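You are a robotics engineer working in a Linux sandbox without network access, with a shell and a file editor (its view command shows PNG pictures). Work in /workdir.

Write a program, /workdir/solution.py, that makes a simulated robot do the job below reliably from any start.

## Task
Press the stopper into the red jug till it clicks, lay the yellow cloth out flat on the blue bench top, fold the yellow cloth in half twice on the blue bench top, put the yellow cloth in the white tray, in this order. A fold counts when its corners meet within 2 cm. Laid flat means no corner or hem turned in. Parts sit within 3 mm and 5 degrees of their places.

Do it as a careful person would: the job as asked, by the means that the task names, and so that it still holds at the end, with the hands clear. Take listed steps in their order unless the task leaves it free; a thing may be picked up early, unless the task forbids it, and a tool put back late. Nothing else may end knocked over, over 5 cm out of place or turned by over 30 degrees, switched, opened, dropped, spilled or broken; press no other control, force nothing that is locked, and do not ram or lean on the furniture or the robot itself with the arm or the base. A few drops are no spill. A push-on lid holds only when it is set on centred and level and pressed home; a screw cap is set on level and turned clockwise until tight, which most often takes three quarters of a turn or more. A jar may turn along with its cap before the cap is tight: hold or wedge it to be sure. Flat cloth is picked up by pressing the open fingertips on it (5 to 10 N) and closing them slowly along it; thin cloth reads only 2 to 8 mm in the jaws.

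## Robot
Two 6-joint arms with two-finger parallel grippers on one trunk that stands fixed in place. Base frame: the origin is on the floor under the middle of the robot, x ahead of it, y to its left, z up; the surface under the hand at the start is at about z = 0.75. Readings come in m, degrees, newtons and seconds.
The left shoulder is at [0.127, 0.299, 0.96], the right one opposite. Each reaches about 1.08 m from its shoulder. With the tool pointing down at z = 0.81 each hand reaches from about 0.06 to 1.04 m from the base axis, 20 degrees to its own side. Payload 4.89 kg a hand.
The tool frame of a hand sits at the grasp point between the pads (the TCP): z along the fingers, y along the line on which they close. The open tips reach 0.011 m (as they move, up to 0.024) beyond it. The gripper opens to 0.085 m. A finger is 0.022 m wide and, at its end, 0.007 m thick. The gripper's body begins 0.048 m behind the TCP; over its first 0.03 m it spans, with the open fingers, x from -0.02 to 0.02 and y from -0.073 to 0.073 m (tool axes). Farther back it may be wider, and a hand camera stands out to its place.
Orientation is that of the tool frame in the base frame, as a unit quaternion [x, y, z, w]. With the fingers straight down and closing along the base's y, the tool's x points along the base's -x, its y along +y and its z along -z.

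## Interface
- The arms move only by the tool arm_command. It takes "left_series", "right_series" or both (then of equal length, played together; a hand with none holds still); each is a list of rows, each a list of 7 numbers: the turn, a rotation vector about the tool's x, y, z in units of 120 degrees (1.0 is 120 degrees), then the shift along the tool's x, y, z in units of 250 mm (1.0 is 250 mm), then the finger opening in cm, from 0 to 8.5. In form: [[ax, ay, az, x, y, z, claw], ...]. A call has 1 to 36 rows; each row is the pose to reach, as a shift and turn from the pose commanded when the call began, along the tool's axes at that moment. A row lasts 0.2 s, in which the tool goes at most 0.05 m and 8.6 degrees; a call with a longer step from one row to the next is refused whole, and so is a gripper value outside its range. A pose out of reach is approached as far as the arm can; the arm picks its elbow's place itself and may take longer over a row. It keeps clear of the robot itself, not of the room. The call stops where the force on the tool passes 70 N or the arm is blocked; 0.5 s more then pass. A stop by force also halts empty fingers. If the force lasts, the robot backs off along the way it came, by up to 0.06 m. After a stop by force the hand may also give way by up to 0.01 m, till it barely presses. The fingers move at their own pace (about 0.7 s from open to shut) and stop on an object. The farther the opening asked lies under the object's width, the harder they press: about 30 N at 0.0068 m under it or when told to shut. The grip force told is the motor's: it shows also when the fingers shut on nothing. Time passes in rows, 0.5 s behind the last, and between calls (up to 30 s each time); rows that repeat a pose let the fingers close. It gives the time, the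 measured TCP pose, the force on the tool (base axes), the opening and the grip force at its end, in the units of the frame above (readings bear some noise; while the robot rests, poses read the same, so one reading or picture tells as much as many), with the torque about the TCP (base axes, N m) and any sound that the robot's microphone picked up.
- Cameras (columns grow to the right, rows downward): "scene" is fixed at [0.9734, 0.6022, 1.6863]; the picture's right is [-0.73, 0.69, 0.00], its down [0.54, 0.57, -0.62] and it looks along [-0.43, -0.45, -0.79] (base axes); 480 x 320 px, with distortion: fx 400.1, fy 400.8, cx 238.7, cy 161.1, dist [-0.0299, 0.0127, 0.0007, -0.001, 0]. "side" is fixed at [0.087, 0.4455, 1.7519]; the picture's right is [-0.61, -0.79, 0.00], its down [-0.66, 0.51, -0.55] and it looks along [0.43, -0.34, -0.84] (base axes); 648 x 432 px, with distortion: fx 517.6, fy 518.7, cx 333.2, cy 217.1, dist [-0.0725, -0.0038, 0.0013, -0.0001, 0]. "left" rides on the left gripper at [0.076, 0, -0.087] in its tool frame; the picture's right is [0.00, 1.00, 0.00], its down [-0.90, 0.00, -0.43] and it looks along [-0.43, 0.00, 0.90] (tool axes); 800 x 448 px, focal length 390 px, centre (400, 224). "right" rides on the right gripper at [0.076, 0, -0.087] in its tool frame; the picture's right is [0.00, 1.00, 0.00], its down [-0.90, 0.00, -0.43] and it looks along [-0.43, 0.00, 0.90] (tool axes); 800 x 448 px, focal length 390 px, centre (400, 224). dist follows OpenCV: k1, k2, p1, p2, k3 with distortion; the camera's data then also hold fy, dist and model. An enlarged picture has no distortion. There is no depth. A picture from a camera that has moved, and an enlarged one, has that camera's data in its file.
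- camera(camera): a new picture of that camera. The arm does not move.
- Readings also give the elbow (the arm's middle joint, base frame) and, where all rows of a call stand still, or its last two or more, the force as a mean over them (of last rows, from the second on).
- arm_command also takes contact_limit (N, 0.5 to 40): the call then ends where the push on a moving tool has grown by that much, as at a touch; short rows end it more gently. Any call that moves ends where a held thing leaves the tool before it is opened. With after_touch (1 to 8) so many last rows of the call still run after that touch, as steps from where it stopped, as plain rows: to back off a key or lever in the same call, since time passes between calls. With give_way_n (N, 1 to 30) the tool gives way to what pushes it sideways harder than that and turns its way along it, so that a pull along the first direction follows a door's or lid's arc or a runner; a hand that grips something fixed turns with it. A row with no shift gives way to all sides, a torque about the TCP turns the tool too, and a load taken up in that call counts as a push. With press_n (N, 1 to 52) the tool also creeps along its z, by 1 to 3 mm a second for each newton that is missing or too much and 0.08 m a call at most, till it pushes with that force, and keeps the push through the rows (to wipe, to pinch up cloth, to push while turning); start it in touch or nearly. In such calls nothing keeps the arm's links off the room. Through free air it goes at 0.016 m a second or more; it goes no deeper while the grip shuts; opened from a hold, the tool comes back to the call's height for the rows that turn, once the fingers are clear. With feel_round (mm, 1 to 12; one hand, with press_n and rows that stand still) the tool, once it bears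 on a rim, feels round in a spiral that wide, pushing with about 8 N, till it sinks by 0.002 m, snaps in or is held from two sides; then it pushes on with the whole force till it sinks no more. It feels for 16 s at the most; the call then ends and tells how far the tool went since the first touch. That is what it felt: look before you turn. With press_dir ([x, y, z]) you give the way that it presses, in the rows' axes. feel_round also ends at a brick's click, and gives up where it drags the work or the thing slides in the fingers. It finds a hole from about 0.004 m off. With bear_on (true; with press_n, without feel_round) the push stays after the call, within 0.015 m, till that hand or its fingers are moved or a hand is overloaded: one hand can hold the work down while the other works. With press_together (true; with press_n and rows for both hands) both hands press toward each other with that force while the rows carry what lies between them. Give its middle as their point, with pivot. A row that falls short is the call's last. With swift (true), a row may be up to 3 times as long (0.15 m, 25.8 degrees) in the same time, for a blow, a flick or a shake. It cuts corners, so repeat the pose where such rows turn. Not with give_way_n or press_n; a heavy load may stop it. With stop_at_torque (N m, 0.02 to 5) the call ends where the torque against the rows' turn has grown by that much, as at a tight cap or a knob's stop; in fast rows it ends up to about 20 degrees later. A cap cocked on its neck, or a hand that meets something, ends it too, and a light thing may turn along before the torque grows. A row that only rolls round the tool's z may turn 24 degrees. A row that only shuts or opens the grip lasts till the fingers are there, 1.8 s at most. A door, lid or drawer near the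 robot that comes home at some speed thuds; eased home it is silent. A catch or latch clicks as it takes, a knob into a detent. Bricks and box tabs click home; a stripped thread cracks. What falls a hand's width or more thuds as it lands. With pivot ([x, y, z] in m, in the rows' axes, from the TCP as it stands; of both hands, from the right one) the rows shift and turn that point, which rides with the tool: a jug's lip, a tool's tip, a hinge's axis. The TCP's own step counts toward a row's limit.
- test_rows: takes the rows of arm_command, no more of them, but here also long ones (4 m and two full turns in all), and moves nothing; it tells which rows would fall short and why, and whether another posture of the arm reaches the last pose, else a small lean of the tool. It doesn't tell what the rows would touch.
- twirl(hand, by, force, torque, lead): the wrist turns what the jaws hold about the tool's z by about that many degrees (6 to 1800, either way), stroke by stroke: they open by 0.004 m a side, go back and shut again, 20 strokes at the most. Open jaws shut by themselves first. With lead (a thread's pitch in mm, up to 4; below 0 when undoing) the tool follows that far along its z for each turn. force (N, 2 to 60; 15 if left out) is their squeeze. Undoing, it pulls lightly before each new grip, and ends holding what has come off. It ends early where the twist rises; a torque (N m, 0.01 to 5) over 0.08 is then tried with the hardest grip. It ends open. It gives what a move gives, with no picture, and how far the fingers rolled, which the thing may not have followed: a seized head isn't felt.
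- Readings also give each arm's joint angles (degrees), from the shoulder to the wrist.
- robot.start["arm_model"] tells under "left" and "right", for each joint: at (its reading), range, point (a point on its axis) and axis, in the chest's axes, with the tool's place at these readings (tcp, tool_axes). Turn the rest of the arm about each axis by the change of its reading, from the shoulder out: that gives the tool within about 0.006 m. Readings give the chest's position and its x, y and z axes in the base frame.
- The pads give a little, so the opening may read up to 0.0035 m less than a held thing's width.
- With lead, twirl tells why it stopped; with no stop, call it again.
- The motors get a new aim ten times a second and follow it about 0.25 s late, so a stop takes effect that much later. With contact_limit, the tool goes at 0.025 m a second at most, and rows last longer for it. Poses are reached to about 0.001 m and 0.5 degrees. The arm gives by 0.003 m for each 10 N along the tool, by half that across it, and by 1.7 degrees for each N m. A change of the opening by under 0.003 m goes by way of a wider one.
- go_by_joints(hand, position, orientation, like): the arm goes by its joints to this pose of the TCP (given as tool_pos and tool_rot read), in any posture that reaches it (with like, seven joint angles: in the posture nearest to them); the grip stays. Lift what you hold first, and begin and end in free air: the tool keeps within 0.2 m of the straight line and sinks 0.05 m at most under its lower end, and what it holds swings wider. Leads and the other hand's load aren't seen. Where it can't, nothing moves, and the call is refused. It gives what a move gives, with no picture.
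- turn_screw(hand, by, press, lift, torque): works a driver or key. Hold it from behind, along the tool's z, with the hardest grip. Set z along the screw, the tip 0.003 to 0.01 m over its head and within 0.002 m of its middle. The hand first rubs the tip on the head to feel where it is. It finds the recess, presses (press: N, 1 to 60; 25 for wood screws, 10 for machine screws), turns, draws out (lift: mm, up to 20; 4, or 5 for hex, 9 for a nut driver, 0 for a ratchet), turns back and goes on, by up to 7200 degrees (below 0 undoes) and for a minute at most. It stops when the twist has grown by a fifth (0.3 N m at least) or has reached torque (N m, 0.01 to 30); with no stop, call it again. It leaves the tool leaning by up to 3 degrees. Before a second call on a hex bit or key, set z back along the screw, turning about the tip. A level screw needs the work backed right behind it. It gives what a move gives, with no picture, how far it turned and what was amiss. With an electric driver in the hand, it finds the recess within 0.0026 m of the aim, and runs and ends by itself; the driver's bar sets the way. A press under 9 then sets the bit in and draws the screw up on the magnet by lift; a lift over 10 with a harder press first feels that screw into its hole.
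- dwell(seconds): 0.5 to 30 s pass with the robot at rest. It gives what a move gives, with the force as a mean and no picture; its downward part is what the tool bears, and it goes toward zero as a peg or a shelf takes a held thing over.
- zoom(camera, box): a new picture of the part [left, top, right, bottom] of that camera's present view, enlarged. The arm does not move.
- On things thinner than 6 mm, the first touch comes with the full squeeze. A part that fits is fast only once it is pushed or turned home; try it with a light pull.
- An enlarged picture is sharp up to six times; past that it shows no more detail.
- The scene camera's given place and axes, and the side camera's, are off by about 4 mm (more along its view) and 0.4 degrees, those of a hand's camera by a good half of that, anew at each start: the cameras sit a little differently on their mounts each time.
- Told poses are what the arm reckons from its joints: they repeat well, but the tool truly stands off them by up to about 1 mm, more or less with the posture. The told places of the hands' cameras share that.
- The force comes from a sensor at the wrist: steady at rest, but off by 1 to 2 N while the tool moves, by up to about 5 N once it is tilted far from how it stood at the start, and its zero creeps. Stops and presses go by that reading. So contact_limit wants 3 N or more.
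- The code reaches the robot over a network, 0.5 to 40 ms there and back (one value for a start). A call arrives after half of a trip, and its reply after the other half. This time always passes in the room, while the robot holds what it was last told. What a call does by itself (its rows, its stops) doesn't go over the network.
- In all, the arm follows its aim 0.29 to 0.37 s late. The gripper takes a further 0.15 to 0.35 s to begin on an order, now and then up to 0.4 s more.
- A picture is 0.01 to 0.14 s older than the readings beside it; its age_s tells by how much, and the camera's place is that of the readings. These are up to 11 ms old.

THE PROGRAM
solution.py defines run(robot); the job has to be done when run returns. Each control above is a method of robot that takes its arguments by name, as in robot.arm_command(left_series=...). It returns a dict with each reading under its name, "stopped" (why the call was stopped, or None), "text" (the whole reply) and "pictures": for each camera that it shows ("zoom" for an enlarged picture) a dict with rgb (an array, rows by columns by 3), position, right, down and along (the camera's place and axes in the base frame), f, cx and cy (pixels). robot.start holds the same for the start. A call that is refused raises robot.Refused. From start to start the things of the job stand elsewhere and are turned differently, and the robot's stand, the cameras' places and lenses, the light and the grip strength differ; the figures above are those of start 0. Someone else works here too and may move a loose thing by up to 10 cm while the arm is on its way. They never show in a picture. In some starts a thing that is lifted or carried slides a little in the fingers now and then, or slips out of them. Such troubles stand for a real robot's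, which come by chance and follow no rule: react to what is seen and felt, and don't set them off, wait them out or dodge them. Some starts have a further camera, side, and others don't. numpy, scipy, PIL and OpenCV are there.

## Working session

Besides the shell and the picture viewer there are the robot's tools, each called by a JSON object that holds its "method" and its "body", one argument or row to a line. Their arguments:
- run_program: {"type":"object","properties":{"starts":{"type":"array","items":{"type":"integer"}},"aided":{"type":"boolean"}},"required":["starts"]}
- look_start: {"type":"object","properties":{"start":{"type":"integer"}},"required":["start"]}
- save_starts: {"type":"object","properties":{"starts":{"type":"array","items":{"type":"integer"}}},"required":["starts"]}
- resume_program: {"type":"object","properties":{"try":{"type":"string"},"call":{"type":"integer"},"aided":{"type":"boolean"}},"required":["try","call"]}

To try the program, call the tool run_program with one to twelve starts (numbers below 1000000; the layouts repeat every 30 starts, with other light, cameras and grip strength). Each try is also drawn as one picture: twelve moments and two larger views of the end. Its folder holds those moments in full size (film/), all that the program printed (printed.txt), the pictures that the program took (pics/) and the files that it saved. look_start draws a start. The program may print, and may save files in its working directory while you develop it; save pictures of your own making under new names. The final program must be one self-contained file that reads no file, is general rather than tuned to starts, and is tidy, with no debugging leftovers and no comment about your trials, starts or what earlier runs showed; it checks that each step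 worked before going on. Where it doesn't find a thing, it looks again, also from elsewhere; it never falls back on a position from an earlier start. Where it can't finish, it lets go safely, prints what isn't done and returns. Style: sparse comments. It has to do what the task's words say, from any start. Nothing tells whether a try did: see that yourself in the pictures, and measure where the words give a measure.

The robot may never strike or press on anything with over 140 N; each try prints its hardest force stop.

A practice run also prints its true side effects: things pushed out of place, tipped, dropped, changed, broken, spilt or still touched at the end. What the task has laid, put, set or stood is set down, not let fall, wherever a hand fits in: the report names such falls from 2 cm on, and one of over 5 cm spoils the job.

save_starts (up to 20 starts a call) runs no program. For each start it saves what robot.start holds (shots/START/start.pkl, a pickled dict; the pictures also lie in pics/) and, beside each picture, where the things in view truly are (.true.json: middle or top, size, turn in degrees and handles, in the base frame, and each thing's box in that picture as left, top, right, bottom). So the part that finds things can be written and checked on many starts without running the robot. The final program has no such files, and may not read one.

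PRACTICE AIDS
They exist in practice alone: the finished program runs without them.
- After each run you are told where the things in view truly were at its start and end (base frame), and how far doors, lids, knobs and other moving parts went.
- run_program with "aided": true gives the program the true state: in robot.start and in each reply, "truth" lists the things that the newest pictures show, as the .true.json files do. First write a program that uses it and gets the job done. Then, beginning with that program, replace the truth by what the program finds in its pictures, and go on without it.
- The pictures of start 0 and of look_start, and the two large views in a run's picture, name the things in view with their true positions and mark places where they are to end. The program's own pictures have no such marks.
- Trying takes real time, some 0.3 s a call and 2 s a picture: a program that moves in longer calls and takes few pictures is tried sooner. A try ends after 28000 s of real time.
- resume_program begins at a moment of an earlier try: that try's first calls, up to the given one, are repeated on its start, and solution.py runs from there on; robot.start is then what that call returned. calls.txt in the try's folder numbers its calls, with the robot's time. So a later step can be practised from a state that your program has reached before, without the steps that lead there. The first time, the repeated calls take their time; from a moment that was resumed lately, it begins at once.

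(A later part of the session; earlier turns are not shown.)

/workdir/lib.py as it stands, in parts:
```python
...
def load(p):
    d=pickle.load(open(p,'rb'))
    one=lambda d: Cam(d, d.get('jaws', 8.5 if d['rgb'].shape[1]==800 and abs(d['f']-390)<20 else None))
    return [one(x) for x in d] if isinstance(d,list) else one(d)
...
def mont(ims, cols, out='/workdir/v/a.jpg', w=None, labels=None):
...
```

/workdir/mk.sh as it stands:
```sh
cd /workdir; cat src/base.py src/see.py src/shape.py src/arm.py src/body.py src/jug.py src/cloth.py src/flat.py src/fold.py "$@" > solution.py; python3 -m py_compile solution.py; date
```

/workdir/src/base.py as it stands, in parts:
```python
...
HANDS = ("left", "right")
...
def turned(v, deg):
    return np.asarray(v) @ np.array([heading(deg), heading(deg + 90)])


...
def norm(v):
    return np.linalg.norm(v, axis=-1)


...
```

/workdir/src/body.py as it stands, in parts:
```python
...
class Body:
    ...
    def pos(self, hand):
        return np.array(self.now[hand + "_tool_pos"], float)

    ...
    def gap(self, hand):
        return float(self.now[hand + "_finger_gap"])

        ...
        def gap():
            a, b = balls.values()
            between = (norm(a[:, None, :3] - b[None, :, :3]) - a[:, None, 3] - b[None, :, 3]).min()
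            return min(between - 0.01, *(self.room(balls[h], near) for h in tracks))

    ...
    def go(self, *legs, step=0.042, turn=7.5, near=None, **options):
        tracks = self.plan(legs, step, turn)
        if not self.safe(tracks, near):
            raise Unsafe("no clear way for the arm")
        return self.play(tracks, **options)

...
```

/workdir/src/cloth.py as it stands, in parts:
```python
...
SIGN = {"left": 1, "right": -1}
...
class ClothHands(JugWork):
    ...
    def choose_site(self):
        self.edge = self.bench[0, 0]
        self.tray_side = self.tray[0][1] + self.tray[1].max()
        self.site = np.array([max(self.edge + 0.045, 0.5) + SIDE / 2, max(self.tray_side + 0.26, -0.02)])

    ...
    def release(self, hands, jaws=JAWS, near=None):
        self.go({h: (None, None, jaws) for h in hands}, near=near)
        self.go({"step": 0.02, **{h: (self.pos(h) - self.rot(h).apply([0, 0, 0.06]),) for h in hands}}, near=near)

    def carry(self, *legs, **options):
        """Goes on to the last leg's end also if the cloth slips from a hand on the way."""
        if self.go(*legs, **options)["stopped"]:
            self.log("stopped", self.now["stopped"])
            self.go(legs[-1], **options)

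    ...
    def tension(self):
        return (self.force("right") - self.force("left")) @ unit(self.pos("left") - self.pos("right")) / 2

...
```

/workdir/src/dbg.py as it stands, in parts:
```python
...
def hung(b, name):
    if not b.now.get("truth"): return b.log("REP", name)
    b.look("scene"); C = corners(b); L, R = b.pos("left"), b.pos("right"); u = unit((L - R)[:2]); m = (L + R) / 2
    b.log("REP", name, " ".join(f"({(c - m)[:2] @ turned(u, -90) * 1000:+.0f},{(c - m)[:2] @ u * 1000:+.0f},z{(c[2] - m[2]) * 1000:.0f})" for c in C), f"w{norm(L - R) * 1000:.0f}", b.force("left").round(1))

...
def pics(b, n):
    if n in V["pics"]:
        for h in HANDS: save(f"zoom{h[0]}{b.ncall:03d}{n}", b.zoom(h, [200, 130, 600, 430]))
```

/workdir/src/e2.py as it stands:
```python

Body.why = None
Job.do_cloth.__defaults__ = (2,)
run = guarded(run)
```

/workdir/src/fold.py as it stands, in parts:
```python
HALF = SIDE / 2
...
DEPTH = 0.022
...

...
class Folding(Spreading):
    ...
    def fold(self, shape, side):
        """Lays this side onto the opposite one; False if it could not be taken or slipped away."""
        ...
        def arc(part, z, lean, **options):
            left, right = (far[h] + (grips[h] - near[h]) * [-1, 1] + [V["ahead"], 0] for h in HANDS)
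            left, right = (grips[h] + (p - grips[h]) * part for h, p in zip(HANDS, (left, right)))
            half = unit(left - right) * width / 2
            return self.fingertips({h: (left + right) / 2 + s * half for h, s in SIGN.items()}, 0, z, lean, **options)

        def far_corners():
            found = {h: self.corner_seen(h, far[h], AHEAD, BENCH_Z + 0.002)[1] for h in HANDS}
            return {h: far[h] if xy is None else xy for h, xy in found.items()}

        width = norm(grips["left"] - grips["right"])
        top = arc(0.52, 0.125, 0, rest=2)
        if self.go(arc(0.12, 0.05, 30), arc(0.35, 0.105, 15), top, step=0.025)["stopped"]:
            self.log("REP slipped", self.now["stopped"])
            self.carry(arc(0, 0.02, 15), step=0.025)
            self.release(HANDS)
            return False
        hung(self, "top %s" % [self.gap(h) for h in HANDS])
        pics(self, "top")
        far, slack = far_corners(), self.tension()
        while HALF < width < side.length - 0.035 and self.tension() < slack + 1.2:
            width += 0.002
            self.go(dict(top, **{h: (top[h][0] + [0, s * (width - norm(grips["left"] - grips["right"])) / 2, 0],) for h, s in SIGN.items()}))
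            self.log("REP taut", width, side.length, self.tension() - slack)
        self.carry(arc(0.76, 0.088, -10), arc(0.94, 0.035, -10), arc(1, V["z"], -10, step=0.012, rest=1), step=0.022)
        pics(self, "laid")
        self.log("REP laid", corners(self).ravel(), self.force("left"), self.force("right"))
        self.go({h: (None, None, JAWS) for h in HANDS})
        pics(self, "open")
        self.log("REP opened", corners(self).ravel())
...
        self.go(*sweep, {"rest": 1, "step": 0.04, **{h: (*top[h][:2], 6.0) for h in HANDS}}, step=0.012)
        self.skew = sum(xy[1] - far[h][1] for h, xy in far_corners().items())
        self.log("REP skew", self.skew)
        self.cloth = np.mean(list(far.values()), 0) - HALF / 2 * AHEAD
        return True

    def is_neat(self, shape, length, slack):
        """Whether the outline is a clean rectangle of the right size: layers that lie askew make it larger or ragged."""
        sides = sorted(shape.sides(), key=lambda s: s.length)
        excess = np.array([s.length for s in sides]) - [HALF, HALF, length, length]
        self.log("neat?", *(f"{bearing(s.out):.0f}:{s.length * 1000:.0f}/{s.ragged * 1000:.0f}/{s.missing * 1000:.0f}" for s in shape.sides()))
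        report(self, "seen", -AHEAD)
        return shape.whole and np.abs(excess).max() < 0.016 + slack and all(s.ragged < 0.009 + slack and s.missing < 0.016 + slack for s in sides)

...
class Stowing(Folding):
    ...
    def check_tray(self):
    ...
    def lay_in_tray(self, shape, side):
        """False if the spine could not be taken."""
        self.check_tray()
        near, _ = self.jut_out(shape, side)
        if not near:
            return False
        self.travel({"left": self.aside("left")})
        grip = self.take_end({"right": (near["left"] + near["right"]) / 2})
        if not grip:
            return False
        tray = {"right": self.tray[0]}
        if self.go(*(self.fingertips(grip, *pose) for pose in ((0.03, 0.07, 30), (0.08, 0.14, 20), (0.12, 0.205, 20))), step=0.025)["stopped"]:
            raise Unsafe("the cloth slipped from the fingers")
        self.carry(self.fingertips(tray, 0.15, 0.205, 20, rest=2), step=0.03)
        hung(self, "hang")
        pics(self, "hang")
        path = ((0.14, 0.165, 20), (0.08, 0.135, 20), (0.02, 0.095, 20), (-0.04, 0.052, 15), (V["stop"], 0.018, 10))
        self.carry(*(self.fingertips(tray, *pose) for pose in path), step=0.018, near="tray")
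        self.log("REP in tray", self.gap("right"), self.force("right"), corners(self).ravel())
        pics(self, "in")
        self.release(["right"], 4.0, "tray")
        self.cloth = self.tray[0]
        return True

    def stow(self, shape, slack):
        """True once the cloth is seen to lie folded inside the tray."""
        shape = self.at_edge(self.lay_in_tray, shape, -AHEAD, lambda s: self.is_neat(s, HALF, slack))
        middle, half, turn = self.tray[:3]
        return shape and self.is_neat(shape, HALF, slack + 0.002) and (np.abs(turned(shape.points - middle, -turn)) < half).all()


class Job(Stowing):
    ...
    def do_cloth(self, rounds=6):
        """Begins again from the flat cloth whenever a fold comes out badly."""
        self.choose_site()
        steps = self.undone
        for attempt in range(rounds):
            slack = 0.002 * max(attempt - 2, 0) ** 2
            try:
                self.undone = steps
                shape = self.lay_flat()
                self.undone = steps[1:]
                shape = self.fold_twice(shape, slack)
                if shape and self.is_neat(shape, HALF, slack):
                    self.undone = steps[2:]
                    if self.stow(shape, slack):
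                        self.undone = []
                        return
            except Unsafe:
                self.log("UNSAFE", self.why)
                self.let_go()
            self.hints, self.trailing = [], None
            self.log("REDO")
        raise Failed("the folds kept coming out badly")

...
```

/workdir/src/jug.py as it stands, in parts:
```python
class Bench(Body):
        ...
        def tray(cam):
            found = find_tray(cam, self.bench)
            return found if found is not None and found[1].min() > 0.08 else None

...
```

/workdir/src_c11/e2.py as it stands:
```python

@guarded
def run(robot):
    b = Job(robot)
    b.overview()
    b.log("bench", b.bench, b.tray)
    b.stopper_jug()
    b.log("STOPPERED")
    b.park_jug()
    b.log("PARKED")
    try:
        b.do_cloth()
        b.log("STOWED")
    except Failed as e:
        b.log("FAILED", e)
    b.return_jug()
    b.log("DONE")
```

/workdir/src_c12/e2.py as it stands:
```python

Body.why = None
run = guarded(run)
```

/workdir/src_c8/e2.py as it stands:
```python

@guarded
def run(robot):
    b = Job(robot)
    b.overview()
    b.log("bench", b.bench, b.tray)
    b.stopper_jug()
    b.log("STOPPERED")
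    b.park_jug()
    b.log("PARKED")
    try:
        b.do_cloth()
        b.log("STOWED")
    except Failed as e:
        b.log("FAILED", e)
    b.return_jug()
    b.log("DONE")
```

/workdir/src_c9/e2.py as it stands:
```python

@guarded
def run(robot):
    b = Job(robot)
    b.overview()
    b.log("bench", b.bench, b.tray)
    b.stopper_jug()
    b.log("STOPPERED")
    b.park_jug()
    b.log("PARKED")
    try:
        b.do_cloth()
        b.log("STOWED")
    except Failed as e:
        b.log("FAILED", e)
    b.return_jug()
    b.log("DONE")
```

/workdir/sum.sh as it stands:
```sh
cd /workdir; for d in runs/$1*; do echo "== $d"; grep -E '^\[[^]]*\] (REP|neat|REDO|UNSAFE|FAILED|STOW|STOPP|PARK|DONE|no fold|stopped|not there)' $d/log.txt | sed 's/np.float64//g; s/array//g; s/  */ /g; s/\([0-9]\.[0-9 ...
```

```bash
cd /workdir && sh sum.sh 094 && python3 -c "
from lib import *
fs=sorted(glob.glob('runs/094*/zoom*.pkl')+glob.glob('runs/094*/close*.pkl'))+sorted(glob.glob('runs/093*/hover02[12]*.pkl'))+sorted(glob.glob('runs/094*/hover*.pkl'))[4:6]+sorted(glob.glob('runs/094*/hover*.pkl'))[10:12]
mont([load(f).rgb for f in fs],4,w=450,labels=[f[5:8]+os.path.basename(f) for f in fs])"
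```

```text
== runs/094_start51
[223.5 c1] REP start [ 0.467 0.204 0.751 0.485 -0.13 0.751 0.814 -0.118 0.751 0.799 0.205 0.751]
[223.5 c1] REP flat [334. 329. 323. 332.] [1. 1. 1. 1.] 0.99
[236.3 c8] REP corner left [0.402 0.1687] [(-0.0079), (-0.0029)] [ 0.409 0.166 0.739 0.414 -0.164 0.732 0.734 -0.174 0.752 0.736 0.153 0.751]
[236.3 c9] REP corner right [ 0.402 -0.1687] [(-0.0119), (-0.0004)] [ 0.409 0.166 0.739 0.414 -0.164 0.732 0.734 -0.174 0.752 0.736 0.153 0.751]
[236.3 c9] REP edges 0.4300 [(0.0025), (0.0045)]
[236.3 c10] REP lean 45 every row is in reach
[242.1 c11] REP gripped [(0.0016, 39.8), (0.0016, 40.2)] {'left': ([0.4265, 0.1437]), 'right': ([ 0.4265, -0.1462])} [ 0.413 0.161 0.779 0.409 -0.153 0.784 0.733 -0.175 0.752 0.736 0.153 0.751]
[245.2 c13] REP top [0.0016, 0.0016] (-1,+161,z-3) (+1,-152,z0) (+166,-160,z-149) (+156,+166,z-149) w290 [-0.3 -0.1 0. ]
[245.2 c14] REP corner left [0.7377 0.1439] [(-0.0044), (0.0075)] [ 0.577 0.15 0.897 0.574 -0.163 0.9 0.739 -0.174 0.751 0.734 0.152 0.751]
[245.2 c15] REP corner right [ 0.7303 -0.1827] [(0.0035), (-0.0044)] [ 0.577 0.15 0.897 0.574 -0.163 0.9 0.739 -0.174 0.751 0.734 0.152 0.751]
[246.7 c16] REP taut 0.2918 0.3373 -0.2545
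[248.1 c17] REP taut 0.2938 0.3373 -0.0508
[249.4 c18] REP taut 0.2958 0.3373 0.2488
[250.8 c19] REP taut 0.2978 0.3373 0.2015
[252.1 c20] REP taut 0.2998 0.3373 0.0474
[253.4 c21] REP taut 0.3018 0.3373 0.2486
[254.8 c22] REP taut 0.3038 0.3373 0.2977
[257.9 c25] REP laid [ 0.715 0.155 0.785 0.717 -0.173 0.788 0.747 -0.177 0.752 0.733 0.151 0.751] [-0.1 -0.8 0.7] [0. 1.3 0.5]
[259.6 c28] REP opened [ 0.733 0.155 0.774 0.731 -0.172 0.775 0.747 -0.177 0.752 0.733 0.151 0.751]
[263.2 c30] REP corner left [0.7332 0.1514] [(0.0035), (0.0045)] [ 0.739 0.159 0.751 0.743 -0.176 0.756 0.747 -0.177 0.752 0.733 0.151 0.751]
[263.2 c31] REP corner right [ 0.7338 -0.1782] [(0.0080), (0.0035)] [ 0.739 0.159 0.751 0.743 -0.176 0.756 0.747 -0.177 0.752 0.733 0.151 0.751]
[263.2 c31] REP skew 0.0010
[267.1 c33] neat? -177:338/2/5 -88:163/4/1 2:338/4/2 92:167/2/0
[267.1 c33] REP seen spread 336 (-2,-170,z1) (+2,+165,z6) (+6,+166,z2) (-8,-162,z1)
[287.2 c40] neat? 180:163/1/1 -89:341/2/4 2:168/2/1 92:334/2/4
[287.2 c40] REP seen spread 335 (+169,-1,z1) (-165,+2,z6) (-166,+5,z2) (+162,-6,z1)
[299.9 c47] REP corner left [0.3985 0.0816] [(-0.0009), (0.0065)] [ 0.738 -0.075 0.751 0.403 -0.074 0.748 0.407 -0.078 0.737 0.731 -0.069 0.751]
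[299.9 c48] REP corner right [ 0.3985 -0.0816] [(-0.0034), (-0.0029)] [ 0.738 -0.075 0.751 0.403 -0.074 0.748 0.407 -0.078 0.737 0.731 -0.069 0.751]
[299.9 c48] REP edges 0.4265 [(-0.0009), (0.0010)]
[299.9 c49] REP lean 45 every row is in reach
[305.6 c50] REP gripped [(0.0023, 4.2), (0.002, 39.6)] {'left': ([0.4215, 0.0661]), 'right': ([ 0.424 , -0.0566])} [ 0.738 -0.075 0.751 0.416 -0.072 0.776 0.417 -0.076 0.775 0.731 -0.069 0.751]
[308.8 c52] REP top [0.0023, 0.002] (+162,-88,z-149) (+1,-78,z-12) (-0,-82,z-13) (+155,-83,z-149) w123 [ 0.1 -0.8 0.2]
[308.8 c53] REP corner left [0.7322 0.0931] [(0.0015), (0.0005)] [ 0.738 -0.074 0.751 0.577 -0.071 0.888 0.576 -0.075 0.887 0.731 -0.069 0.751]
[308.8 c54] REP corner right [ 0.7395 -0.075 ] [(-0.0049), (-0.0004)] [ 0.738 -0.074 0.751 0.577 -0.071 0.888 0.576 -0.075 0.887 0.731 -0.069 0.751]
[312.1 c57] REP laid [ 0.738 -0.074 0.751 0.714 -0.069 0.775 0.714 -0.073 0.775 0.731 -0.069 0.751] [ 0.2 -0.5 0.9] [ 0.3 0.8 -0.2]
[313.8 c60] REP opened [ 0.738 -0.074 0.751 0.728 -0.07 0.753 0.726 -0.073 0.757 0.731 -0.069 0.751]
[317.4 c62] REP corner left [0.7337 0.0936] [(0.0005), (2.7755e-17)] [ 0.738 -0.074 0.751 0.728 -0.07 0.753 0.726 -0.073 0.757 0.731 -0.069 0.751]
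[317.4 c63] REP corner right [ 0.7345 -0.0745] [(-0.0004), (0.0005)] [ 0.738 -0.074 0.751 0.728 -0.07 0.753 0.726 -0.073 0.757 0.731 -0.069 0.751]
[317.4 c63] REP skew -0.0005
[321.3 c65] neat? 180:170/1/3 -90:170/2/2 2:169/1/3 89:166/1/1
[321.3 c65] REP seen spread 13 (+7,+2,z1) (-3,-2,z3) (-5,+1,z7) (+0,-3,z1)
[339.1 c74] REP corner left [0.3985 0.0852] [(-0.0024), (0.0025)] [ 0.569 -0.081 0.751 0.558 -0.076 0.753 0.556 -0.079 0.757 0.561 -0.076 0.751]
[339.1 c75] REP corner right [ 0.3985 -0.0852] [(0.0020), (-0.0049)] [ 0.569 -0.081 0.751 0.558 -0.076 0.753 0.556 -0.079 0.757 0.561 -0.076 0.751]
[339.1 c75] REP edges 0.4265 [(-0.0009), (0.0010)]
[343.0 c77] REP lean 45 every row is in reach
[348.6 c78] REP gripped [(0.004, 8.5)] {'right': ([0.4208, 0.0038])} [ 0.568 -0.081 0.751 0.558 -0.077 0.753 0.556 -0.079 0.757 0.56 -0.076 0.751]
[355.7 c81] REP hang (-35,-507,z-219) (-24,-514,z-213) (-18,-517,z-208) (-38,-493,z-216) w905 [ 0.2 -0.6 0. ]
[360.4 c84] REP in tray 0.004 [ 1.5 0.6 -0.1] [ 0.712 -0.428 0.755 0.709 -0.423 0.757 0.707 -0.425 0.76 0.705 -0.425 0.755]
[367.3 c90] neat? -91:174/1/3 1:171/2/3 90:167/1/1 179:168/1/2
[367.3 c90] REP seen spread 8 (+4,+3,z5) (+1,-2,z7) (-2,-1,z10) (-3,-1,z5)
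[367.3 c90] REP stowed True
[371.4 c94] REP tray spread 8 (+4,+3,z5) (+1,-2,z7) (-2,-1,z10) (-3,-1,z5)
```

View /workdir/v/a.jpg

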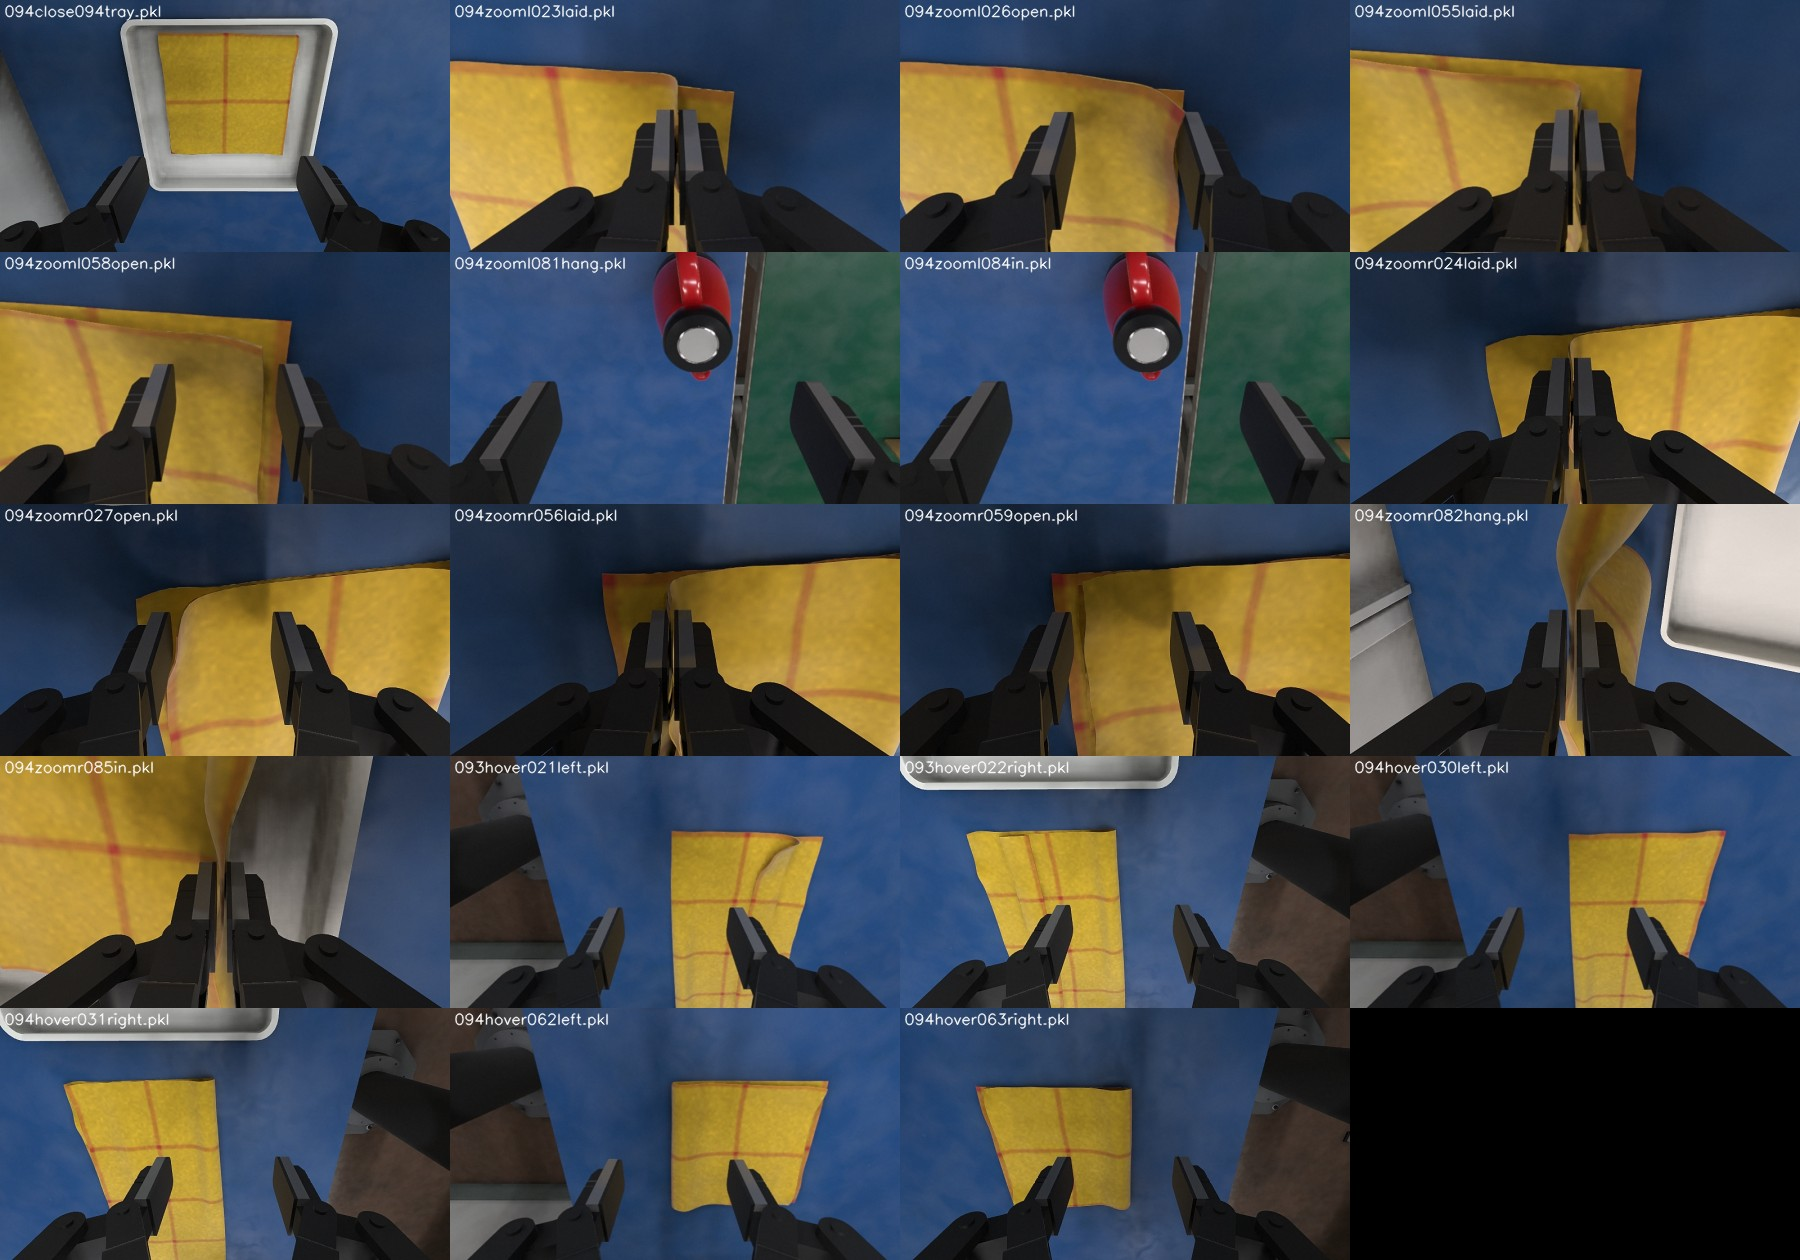

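```bash
cd /workdir && python3 - <<'E'
s=open('src/fold.py').read()
s=s.replace('V = dict(ahead=-0.002, z=0.013, stop=-0.066, pics=())  # dbg','V = dict(pics=())  # dbg')
s=s.replace('[V["ahead"], 0]','[0.002, 0]').replace('V["z"]','0.013').replace('V["stop"]','-0.066')
a=s.index('        width = norm(grips["left"] - grips["right"])\n'); b=s.index('        self.carry(arc(0.76')
s=s[:a]+'''        width = norm(grips["left"] - grips["right"])
        if self.go(arc(0.12, 0.05, 30), arc(0.35, 0.105, 15), arc(0.52, 0.125, 0, rest=2), step=0.025)["stopped"]:
            self.log("REP slipped", self.now["stopped"])
            self.carry(arc(0, 0.02, 15), step=0.025)
            self.release(HANDS)
            return False
        hung(self, "top %s" % [self.gap(h) for h in HANDS])
        top, slack = {h: (self.pos(h), -90 * s, 6.0) for h, s in SIGN.items()}, self.tension()
        far = far_corners()
        # A long hem has to be taut, or its middle flops back when it is let go.
        while HALF < width < side.length - 0.032 and self.tension() < slack + 1.2:
            width += 0.003
            self.go(arc(0.52, 0.125, 0, rest=1))
            self.log("REP taut", round(width, 4), round(side.length, 4), round(self.tension() - slack, 2))
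'''+s[b:]
s=s.replace('''{"rest": 1, "step": 0.04, **{h: (*top[h][:2], 6.0) for h in HANDS}}, step=0.012)''','''dict(top, rest=1, step=0.04), step=0.012)''')
s=s.replace('''        middle, half, turn = self.tray[:3]
        return shape and self.is_neat(shape, HALF, slack + 0.002) and (np.abs(turned(shape.points - middle, -turn)) < half).all()
''','''        self.check_tray()
        middle, half, turn = self.tray[:3]
        return shape and self.is_neat(shape, HALF, slack + 0.002) and (np.abs(turned(shape.points - middle, -turn)) < half).all()
''')
s=s.replace('''        hung(self, "hang")
        pics(self, "hang")
''','')
s=s.replace('''            self.hints, self.trailing = [], None
            self.log("REDO")''','''            self.hints, self.trailing = [], None
            self.choose_site()
            self.log("REDO")''').replace('''        self.choose_site()
        steps = self.undone
        for attempt in range(rounds):
''','''        steps = self.undone
        for attempt in range(rounds):
            self.choose_site()
''').replace('''            self.choose_site()
            self.log("REDO")''','''            self.log("REDO")''')
open('src/fold.py','w').write(s)
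E
python3 tidy.py; sed -n '/    def fold(self/,/def is_neat/p;/^class Job/,$p' src/fold.py; sh mk.sh src/dbg.py src/e2.py
```

```text
1560 lines; longest 146
    def fold(self, shape, side):
        """Lays this side onto the opposite one; False if it could not be taken or slipped away."""
        near, far = self.jut_out(shape, side)
        grips = near and self.take_end(inset(near))
        if not grips:
            return False

        def arc(part, z, lean, **options):
            left, right = (far[h] + (grips[h] - near[h]) * [-1, 1] + [0.002, 0] for h in HANDS)
            left, right = (grips[h] + (p - grips[h]) * part for h, p in zip(HANDS, (left, right)))
            half = unit(left - right) * width / 2
            return self.fingertips({h: (left + right) / 2 + s * half for h, s in SIGN.items()}, 0, z, lean, **options)

        def far_corners():
            found = {h: self.corner_seen(h, far[h], AHEAD, BENCH_Z + 0.002)[1] for h in HANDS}
            return {h: far[h] if xy is None else xy for h, xy in found.items()}

        width = norm(grips["left"] - grips["right"])
        if self.go(arc(0.12, 0.05, 30), arc(0.35, 0.105, 15), arc(0.52, 0.125, 0, rest=2), step=0.025)["stopped"]:
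            self.log("REP slipped", self.now["stopped"])
            self.carry(arc(0, 0.02, 15), step=0.025)
            self.release(HANDS)
            return False
        hung(self, "top %s" % [self.gap(h) for h in HANDS])
        top, slack = {h: (self.pos(h), -90 * s, 6.0) for h, s in SIGN.items()}, self.tension()
        far = far_corners()
        # A long hem has to be taut, or its middle flops back when it is let go.
        while HALF < width < side.length - 0.032 and self.tension() < slack + 1.2:
            width += 0.003
            self.go(arc(0.52, 0.125, 0, rest=1))
            self.log("REP taut", round(width, 4), round(side.length, 4), round(self.tension() - slack, 2))
        self.carry(arc(0.76, 0.088, -10), arc(0.94, 0.035, -10), arc(1, 0.013, -10, step=0.012, rest=1), step=0.022)
        pics(self, "laid")
        self.log("REP laid", corners(self).ravel(), self.force("left"), self.force("right"))
        self.go({h: (None, None, JAWS) for h in HANDS})
        pics(self, "open")
        self.log("REP opened", corners(self).ravel())
        sweep = [{h: (self.pos(h) + way, (-90 * s, lean)) for h, s in SIGN.items()} for way, lean in (([0.035, 0, 0], -3), ([0.04, 0, 0.05], 3))]
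        self.go(*sweep, dict(top, rest=1, step=0.04), step=0.012)
        self.skew = sum(xy[1] - far[h][1] for h, xy in far_corners().items())
        self.log("REP skew", self.skew)
        self.cloth = np.mean(list(far.values()), 0) - HALF / 2 * AHEAD
        return True

    def is_neat(self, shape, length, slack):
class Job(Stowing):
    def __init__(self, robot):
        super().__init__(robot)
        self.undone = ["the stopper is not pressed home", "the cloth is not laid flat",
                       "the cloth is not folded twice", "the cloth is not in the tray"]

    def do_cloth(self, rounds=6):
        """Begins again from the flat cloth whenever a fold comes out badly."""
        steps = self.undone
        for attempt in range(rounds):
            self.choose_site()
            slack = 0.002 * max(attempt - 2, 0) ** 2
            try:
                self.undone = steps
                shape = self.lay_flat()
                self.undone = steps[1:]
                shape = self.fold_twice(shape, slack)
                if shape and self.is_neat(shape, HALF, slack):
                    self.undone = steps[2:]
                    if self.stow(shape, slack):
                        self.undone = []
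                        return
            except Unsafe:
                self.log("UNSAFE", self.why)
                self.let_go()
            self.hints, self.trailing = [], None
            self.log("REDO")
        raise Failed("the folds kept coming out badly")

    def do_all(self):
        self.overview()
        self.stopper_jug()
        self.undone = self.undone[1:]
        self.log("STOPPERED")
        self.park_jug()
        self.do_cloth()
        self.log("STOWED")

    def clear_hands(self):
        self.let_go()
        if self.bench is not None:
            self.travel({h: self.aside(h) for h in HANDS})

    def attempt(self, work):
        try:
            work()
            return True
        except (Failed, self.robot.Refused) as error:
            self.log("FAILED", error)
            print(f"Stopped: {error}")
            return False


def run(robot):
    job = Job(robot)
    if not job.attempt(job.do_all):
        job.attempt(job.let_go)
    if not job.attempt(job.return_jug):
        job.undone.append("the jug is not back in its place")
    job.attempt(job.clear_hands)
    job.log("DONE")
    print("Not done: " + "; ".join(job.undone) if job.undone else "Done.")
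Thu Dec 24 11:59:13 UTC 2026
```

```bash
cd /workdir && ls && wc -l solution.py && cat mk.sh && cat src/e2.py && cat sum.sh
```

```text
__pycache__
a.txt
b.txt
cn.py
ds.py
exp.py
f2.py
fake.py
fl.py
lib.py
mk.sh
pics
rep.sh
runs
rv.py
rv2.py
shots
show.sh
site0.py
solution.py
src
src_c11
src_c12
src_c3
src_c4
src_c5
src_c7
src_c8
src_c9
start0
sum.sh
t1.py
t10.py
t11.py
t12.py
t13.py
t14.py
t15.py
t16.py
t17.py
t18.py
t19.py
t2.py
t20.py
t21.py
t22.py
t23.py
t24.py
t25.py
t26.py
t27.py
t28.py
t29.py
t3.py
t30.py
t31.py
t32.py
t33.py
t34.py
t35.py
t36.py
t37.py
t4.py
t5.py
t6.py
t7.py
t8.py
t9.py
tidy.py
v
vw.py
z.py
z2.py
zm.py
1731 solution.py
cd /workdir; cat src/base.py src/see.py src/shape.py src/arm.py src/body.py src/jug.py src/cloth.py src/flat.py src/fold.py "$@" > solution.py; python3 -m py_compile solution.py; date

Body.why = None
Job.do_cloth.__defaults__ = (2,)
run = guarded(run)
cd /workdir; for d in runs/$1*; do echo "== $d"; grep -E '^\[[^]]*\] (REP|neat|REDO|UNSAFE|FAILED|STOW|STOPP|PARK|DONE|no fold|stopped|not there)' $d/log.txt | sed 's/np.float64//g; s/array//g; s/  */ /g; s/\([0-9]\.[0-9]\{4\}\)[0-9]*/\1/g; s/ [0-9]*s c/ c/' | cut -c1-200; grep -A30 Traceback $d/log.txt | tail -5 | cut -c1-300; done
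```

{"method": "run_program", "body": {
  "starts": [61,72,84,100,65,59],
  "aided": true
}}

```text
start 61: the program ran to its end; ended at 411 s after 232 calls; force stops 0; side effects: none; picture: runs/095_start61/film.png
truly, at the start (base frame, m): small red jug middle [0.47, 0.28, 0.842], turned -116.0 degrees; small black stopper middle [0.397, 0.396, 0.77], turned -97.0 degrees; yellow cloth middle [0.699, 0.327, 0.771], its own corners [[0.634, 0.38, 0.762], [0.683, 0.253, 0.751], [0.653, 0.251, 0.784], [0.736, 0.457, 0.751]], 25% lying open; blue bench top top [0.675, 0.03, 0.75], turned -90.0 degrees; tray top [0.545, -0.29, 0.754], turned -90.0 degrees; white tray middle [0.545, -0.29, 0.766], turned -90.0 degrees
truly, at the end (base frame, m): small red jug middle [0.47, 0.28, 0.842], turned -117.0 degrees; small black stopper middle [0.465, 0.27, 0.931], turned -82.0 degrees; yellow cloth middle [0.536, -0.288, 0.758], its own corners [[0.621, -0.237, 0.755], [0.622, -0.216, 0.755], [0.612, -0.215, 0.757], [0.619, -0.228, 0.755]], 26% lying open; blue bench top top [0.675, 0.03, 0.75], turned -90.0 degrees; tray top [0.545, -0.29, 0.754], turned -90.0 degrees; white tray middle [0.545, -0.29, 0.766], turned -90.0 degrees
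Done.

start 72: the program ran to its end; ended at 420 s after 239 calls; force stops 0; side effects: none; picture: runs/095_start72/film.png
truly, at the start (base frame, m): small red jug middle [0.536, 0.266, 0.842], turned -52.0 degrees; small black stopper middle [0.489, 0.425, 0.77], turned -88.0 degrees; yellow cloth middle [0.785, 0.272, 0.769], its own corners [[0.696, 0.289, 0.77], [0.762, 0.18, 0.774], [0.798, 0.15, 0.751], [0.817, 0.38, 0.751]], 31% lying open; blue bench top top [0.775, 0.03, 0.75], turned -90.0 degrees; tray top [0.645, -0.29, 0.754], turned -90.0 degrees
truly, at the end (base frame, m): small red jug middle [0.538, 0.265, 0.842], turned -52.0 degrees; small black stopper middle [0.546, 0.256, 0.931], turned -87.0 degrees; yellow cloth middle [0.632, -0.288, 0.757], its own corners [[0.712, -0.21, 0.755], [0.711, -0.208, 0.755], [0.709, -0.206, 0.756], [0.71, -0.212, 0.756]], 25% lying open; blue bench top top [0.775, 0.03, 0.75], turned -90.0 degrees; tray top [0.645, -0.29, 0.754], turned -90.0 degrees; white tray middle [0.645, -0.29, 0.766], turned -90.0 degrees
Done.

start 84: the program ran to its end; ended at 706 s after 339 calls; force stops 0; side effects: none; picture: runs/095_start84/film.png
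truly, at the start (base frame, m): small red jug middle [0.6, 0.306, 0.842], turned -81.0 degrees; small black stopper middle [0.761, 0.243, 0.77], turned 82.0 degrees; yellow cloth middle [0.92, 0.163, 0.77], its own corners [[0.827, 0.172, 0.764], [0.917, 0.072, 0.751], [0.946, 0.047, 0.757], [0.944, 0.283, 0.751]], 27% lying open; blue bench top top [0.875, -0.12, 0.75], turned -90.0 degrees; tray top [0.745, -0.44, 0.754], turned -90.0 degrees; white tray middle [0.745, -0.44, 0.766], turned -90.0 degrees
truly, at the end (base frame, m): small red jug middle [0.599, 0.306, 0.842], turned -81.0 degrees; small black stopper middle [0.601, 0.295, 0.931], turned 79.0 degrees; yellow cloth middle [0.731, -0.443, 0.758], its own corners [[0.808, -0.532, 0.755], [0.81, -0.516, 0.764], [0.808, -0.515, 0.763], [0.807, -0.52, 0.767]], 25% lying open; blue bench top top [0.875, -0.12, 0.75], turned -90.0 degrees; tray top [0.745, -0.44, 0.754], turned -90.0 degrees; white tray middle [0.745, -0.44, 0.766], turned -90.0 degrees; yellow dust cap middle [0.61, 0.77, 0.758], turned -90.0 degrees
Done.

start 100: the program ran to its end; ended at 754 s after 409 calls; force stops 0; side effects: none; picture: runs/095_start100/film.png
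truly, at the start (base frame, m): small red jug middle [0.387, 0.04, 0.842], turned -145.0 degrees; small black stopper middle [0.505, 0.129, 0.77], turned 48.0 degrees; yellow cloth middle [0.722, 0.178, 0.77], its own corners [[0.624, 0.197, 0.759], [0.664, 0.112, 0.751], [0.753, 0.042, 0.751], [0.742, 0.261, 0.751]], 31% lying open; blue bench top top [0.675, -0.12, 0.75], turned -90.0 degrees; tray top [0.545, -0.44, 0.754], turned -90.0 degrees; white tray middle [0.545, -0.44, 0.766], turned -90.0 degrees
truly, at the end (base frame, m): small red jug middle [0.388, 0.041, 0.842], turned -146.0 degrees; small black stopper middle [0.378, 0.034, 0.931], turned 42.0 degrees; yellow cloth middle [0.54, -0.438, 0.757], its own corners [[0.617, -0.353, 0.76], [0.61, -0.359, 0.755], [0.615, -0.359, 0.756], [0.617, -0.356, 0.759]], 26% lying open; blue bench top top [0.675, -0.12, 0.75], turned -90.0 degrees; tray top [0.545, -0.44, 0.754], turned -90.0 degrees; white tray middle [0.545, -0.44, 0.766], turned -90.0 degrees
Done.

start 65: the program ran to its end; ended at 397 s after 233 calls; force stops 0; side effects: none; picture: runs/095_start65/film.png
truly, at the start (base frame, m): small red jug middle [0.678, 0.033, 0.842], turned 25.0 degrees; small black stopper middle [0.772, 0.427, 0.77], turned 173.0 degrees; yellow cloth middle [0.845, 0.186, 0.77], its own corners [[0.754, 0.199, 0.764], [0.827, 0.108, 0.755], [0.825, 0.097, 0.758], [0.858, 0.249, 0.75]], 24% lying open; blue bench top top [0.825, -0.07, 0.75], turned -90.0 degrees; tray top [0.695, -0.39, 0.754], turned -90.0 degrees; white tray middle [0.695, -0.39, 0.766], turned -90.0 degrees
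truly, at the end (base frame, m): small red jug middle [0.679, 0.032, 0.842], turned 25.0 degrees; small black stopper middle [0.69, 0.036, 0.931], turned 169.0 degrees; yellow cloth middle [0.682, -0.383, 0.757], its own corners [[0.758, -0.297, 0.762], [0.759, -0.305, 0.755], [0.762, -0.304, 0.756], [0.759, -0.305, 0.761]], 26% lying open; blue bench top top [0.825, -0.07, 0.75], turned -90.0 degrees; tray top [0.695, -0.39, 0.754], turned -90.0 degrees; white tray middle [0.695, -0.39, 0.766], turned -90.0 degrees; yellow dust cap middle [0.56, 0.82, 0.758], turned -90.0 degrees
Done.

start 59: the program ran to its end; ended at 371 s after 204 calls; force stops 0; side effects: none; picture: runs/095_start59/film.png
truly, at the start (base frame, m): small red jug middle [0.47, 0.369, 0.842], turned -87.0 degrees; small black stopper middle [0.454, 0.496, 0.77], turned -59.0 degrees; yellow cloth middle [0.699, 0.243, 0.77], its own corners [[0.594, 0.238, 0.768], [0.691, 0.151, 0.751], [0.661, 0.18, 0.789], [0.686, 0.344, 0.751]], 24% lying open; blue bench top top [0.725, 0.03, 0.75], turned -90.0 degrees; tray top [0.595, -0.29, 0.754], turned -90.0 degrees; white tray middle [0.595, -0.29, 0.766], turned -90.0 degrees
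truly, at the end (base frame, m): small red jug middle [0.472, 0.369, 0.842], turned -87.0 degrees; small black stopper middle [0.473, 0.357, 0.931], turned -54.0 degrees; yellow cloth middle [0.582, -0.289, 0.757], its own corners [[0.666, -0.366, 0.756], [0.663, -0.364, 0.755], [0.666, -0.364, 0.759], [0.67, -0.36, 0.756]], 26% lying open; blue bench top top [0.725, 0.03, 0.75], turned -90.0 degrees; tray top [0.595, -0.29, 0.754], turned -90.0 degrees; white tray middle [0.595, -0.29, 0.766], turned -90.0 degrees
Done.
```

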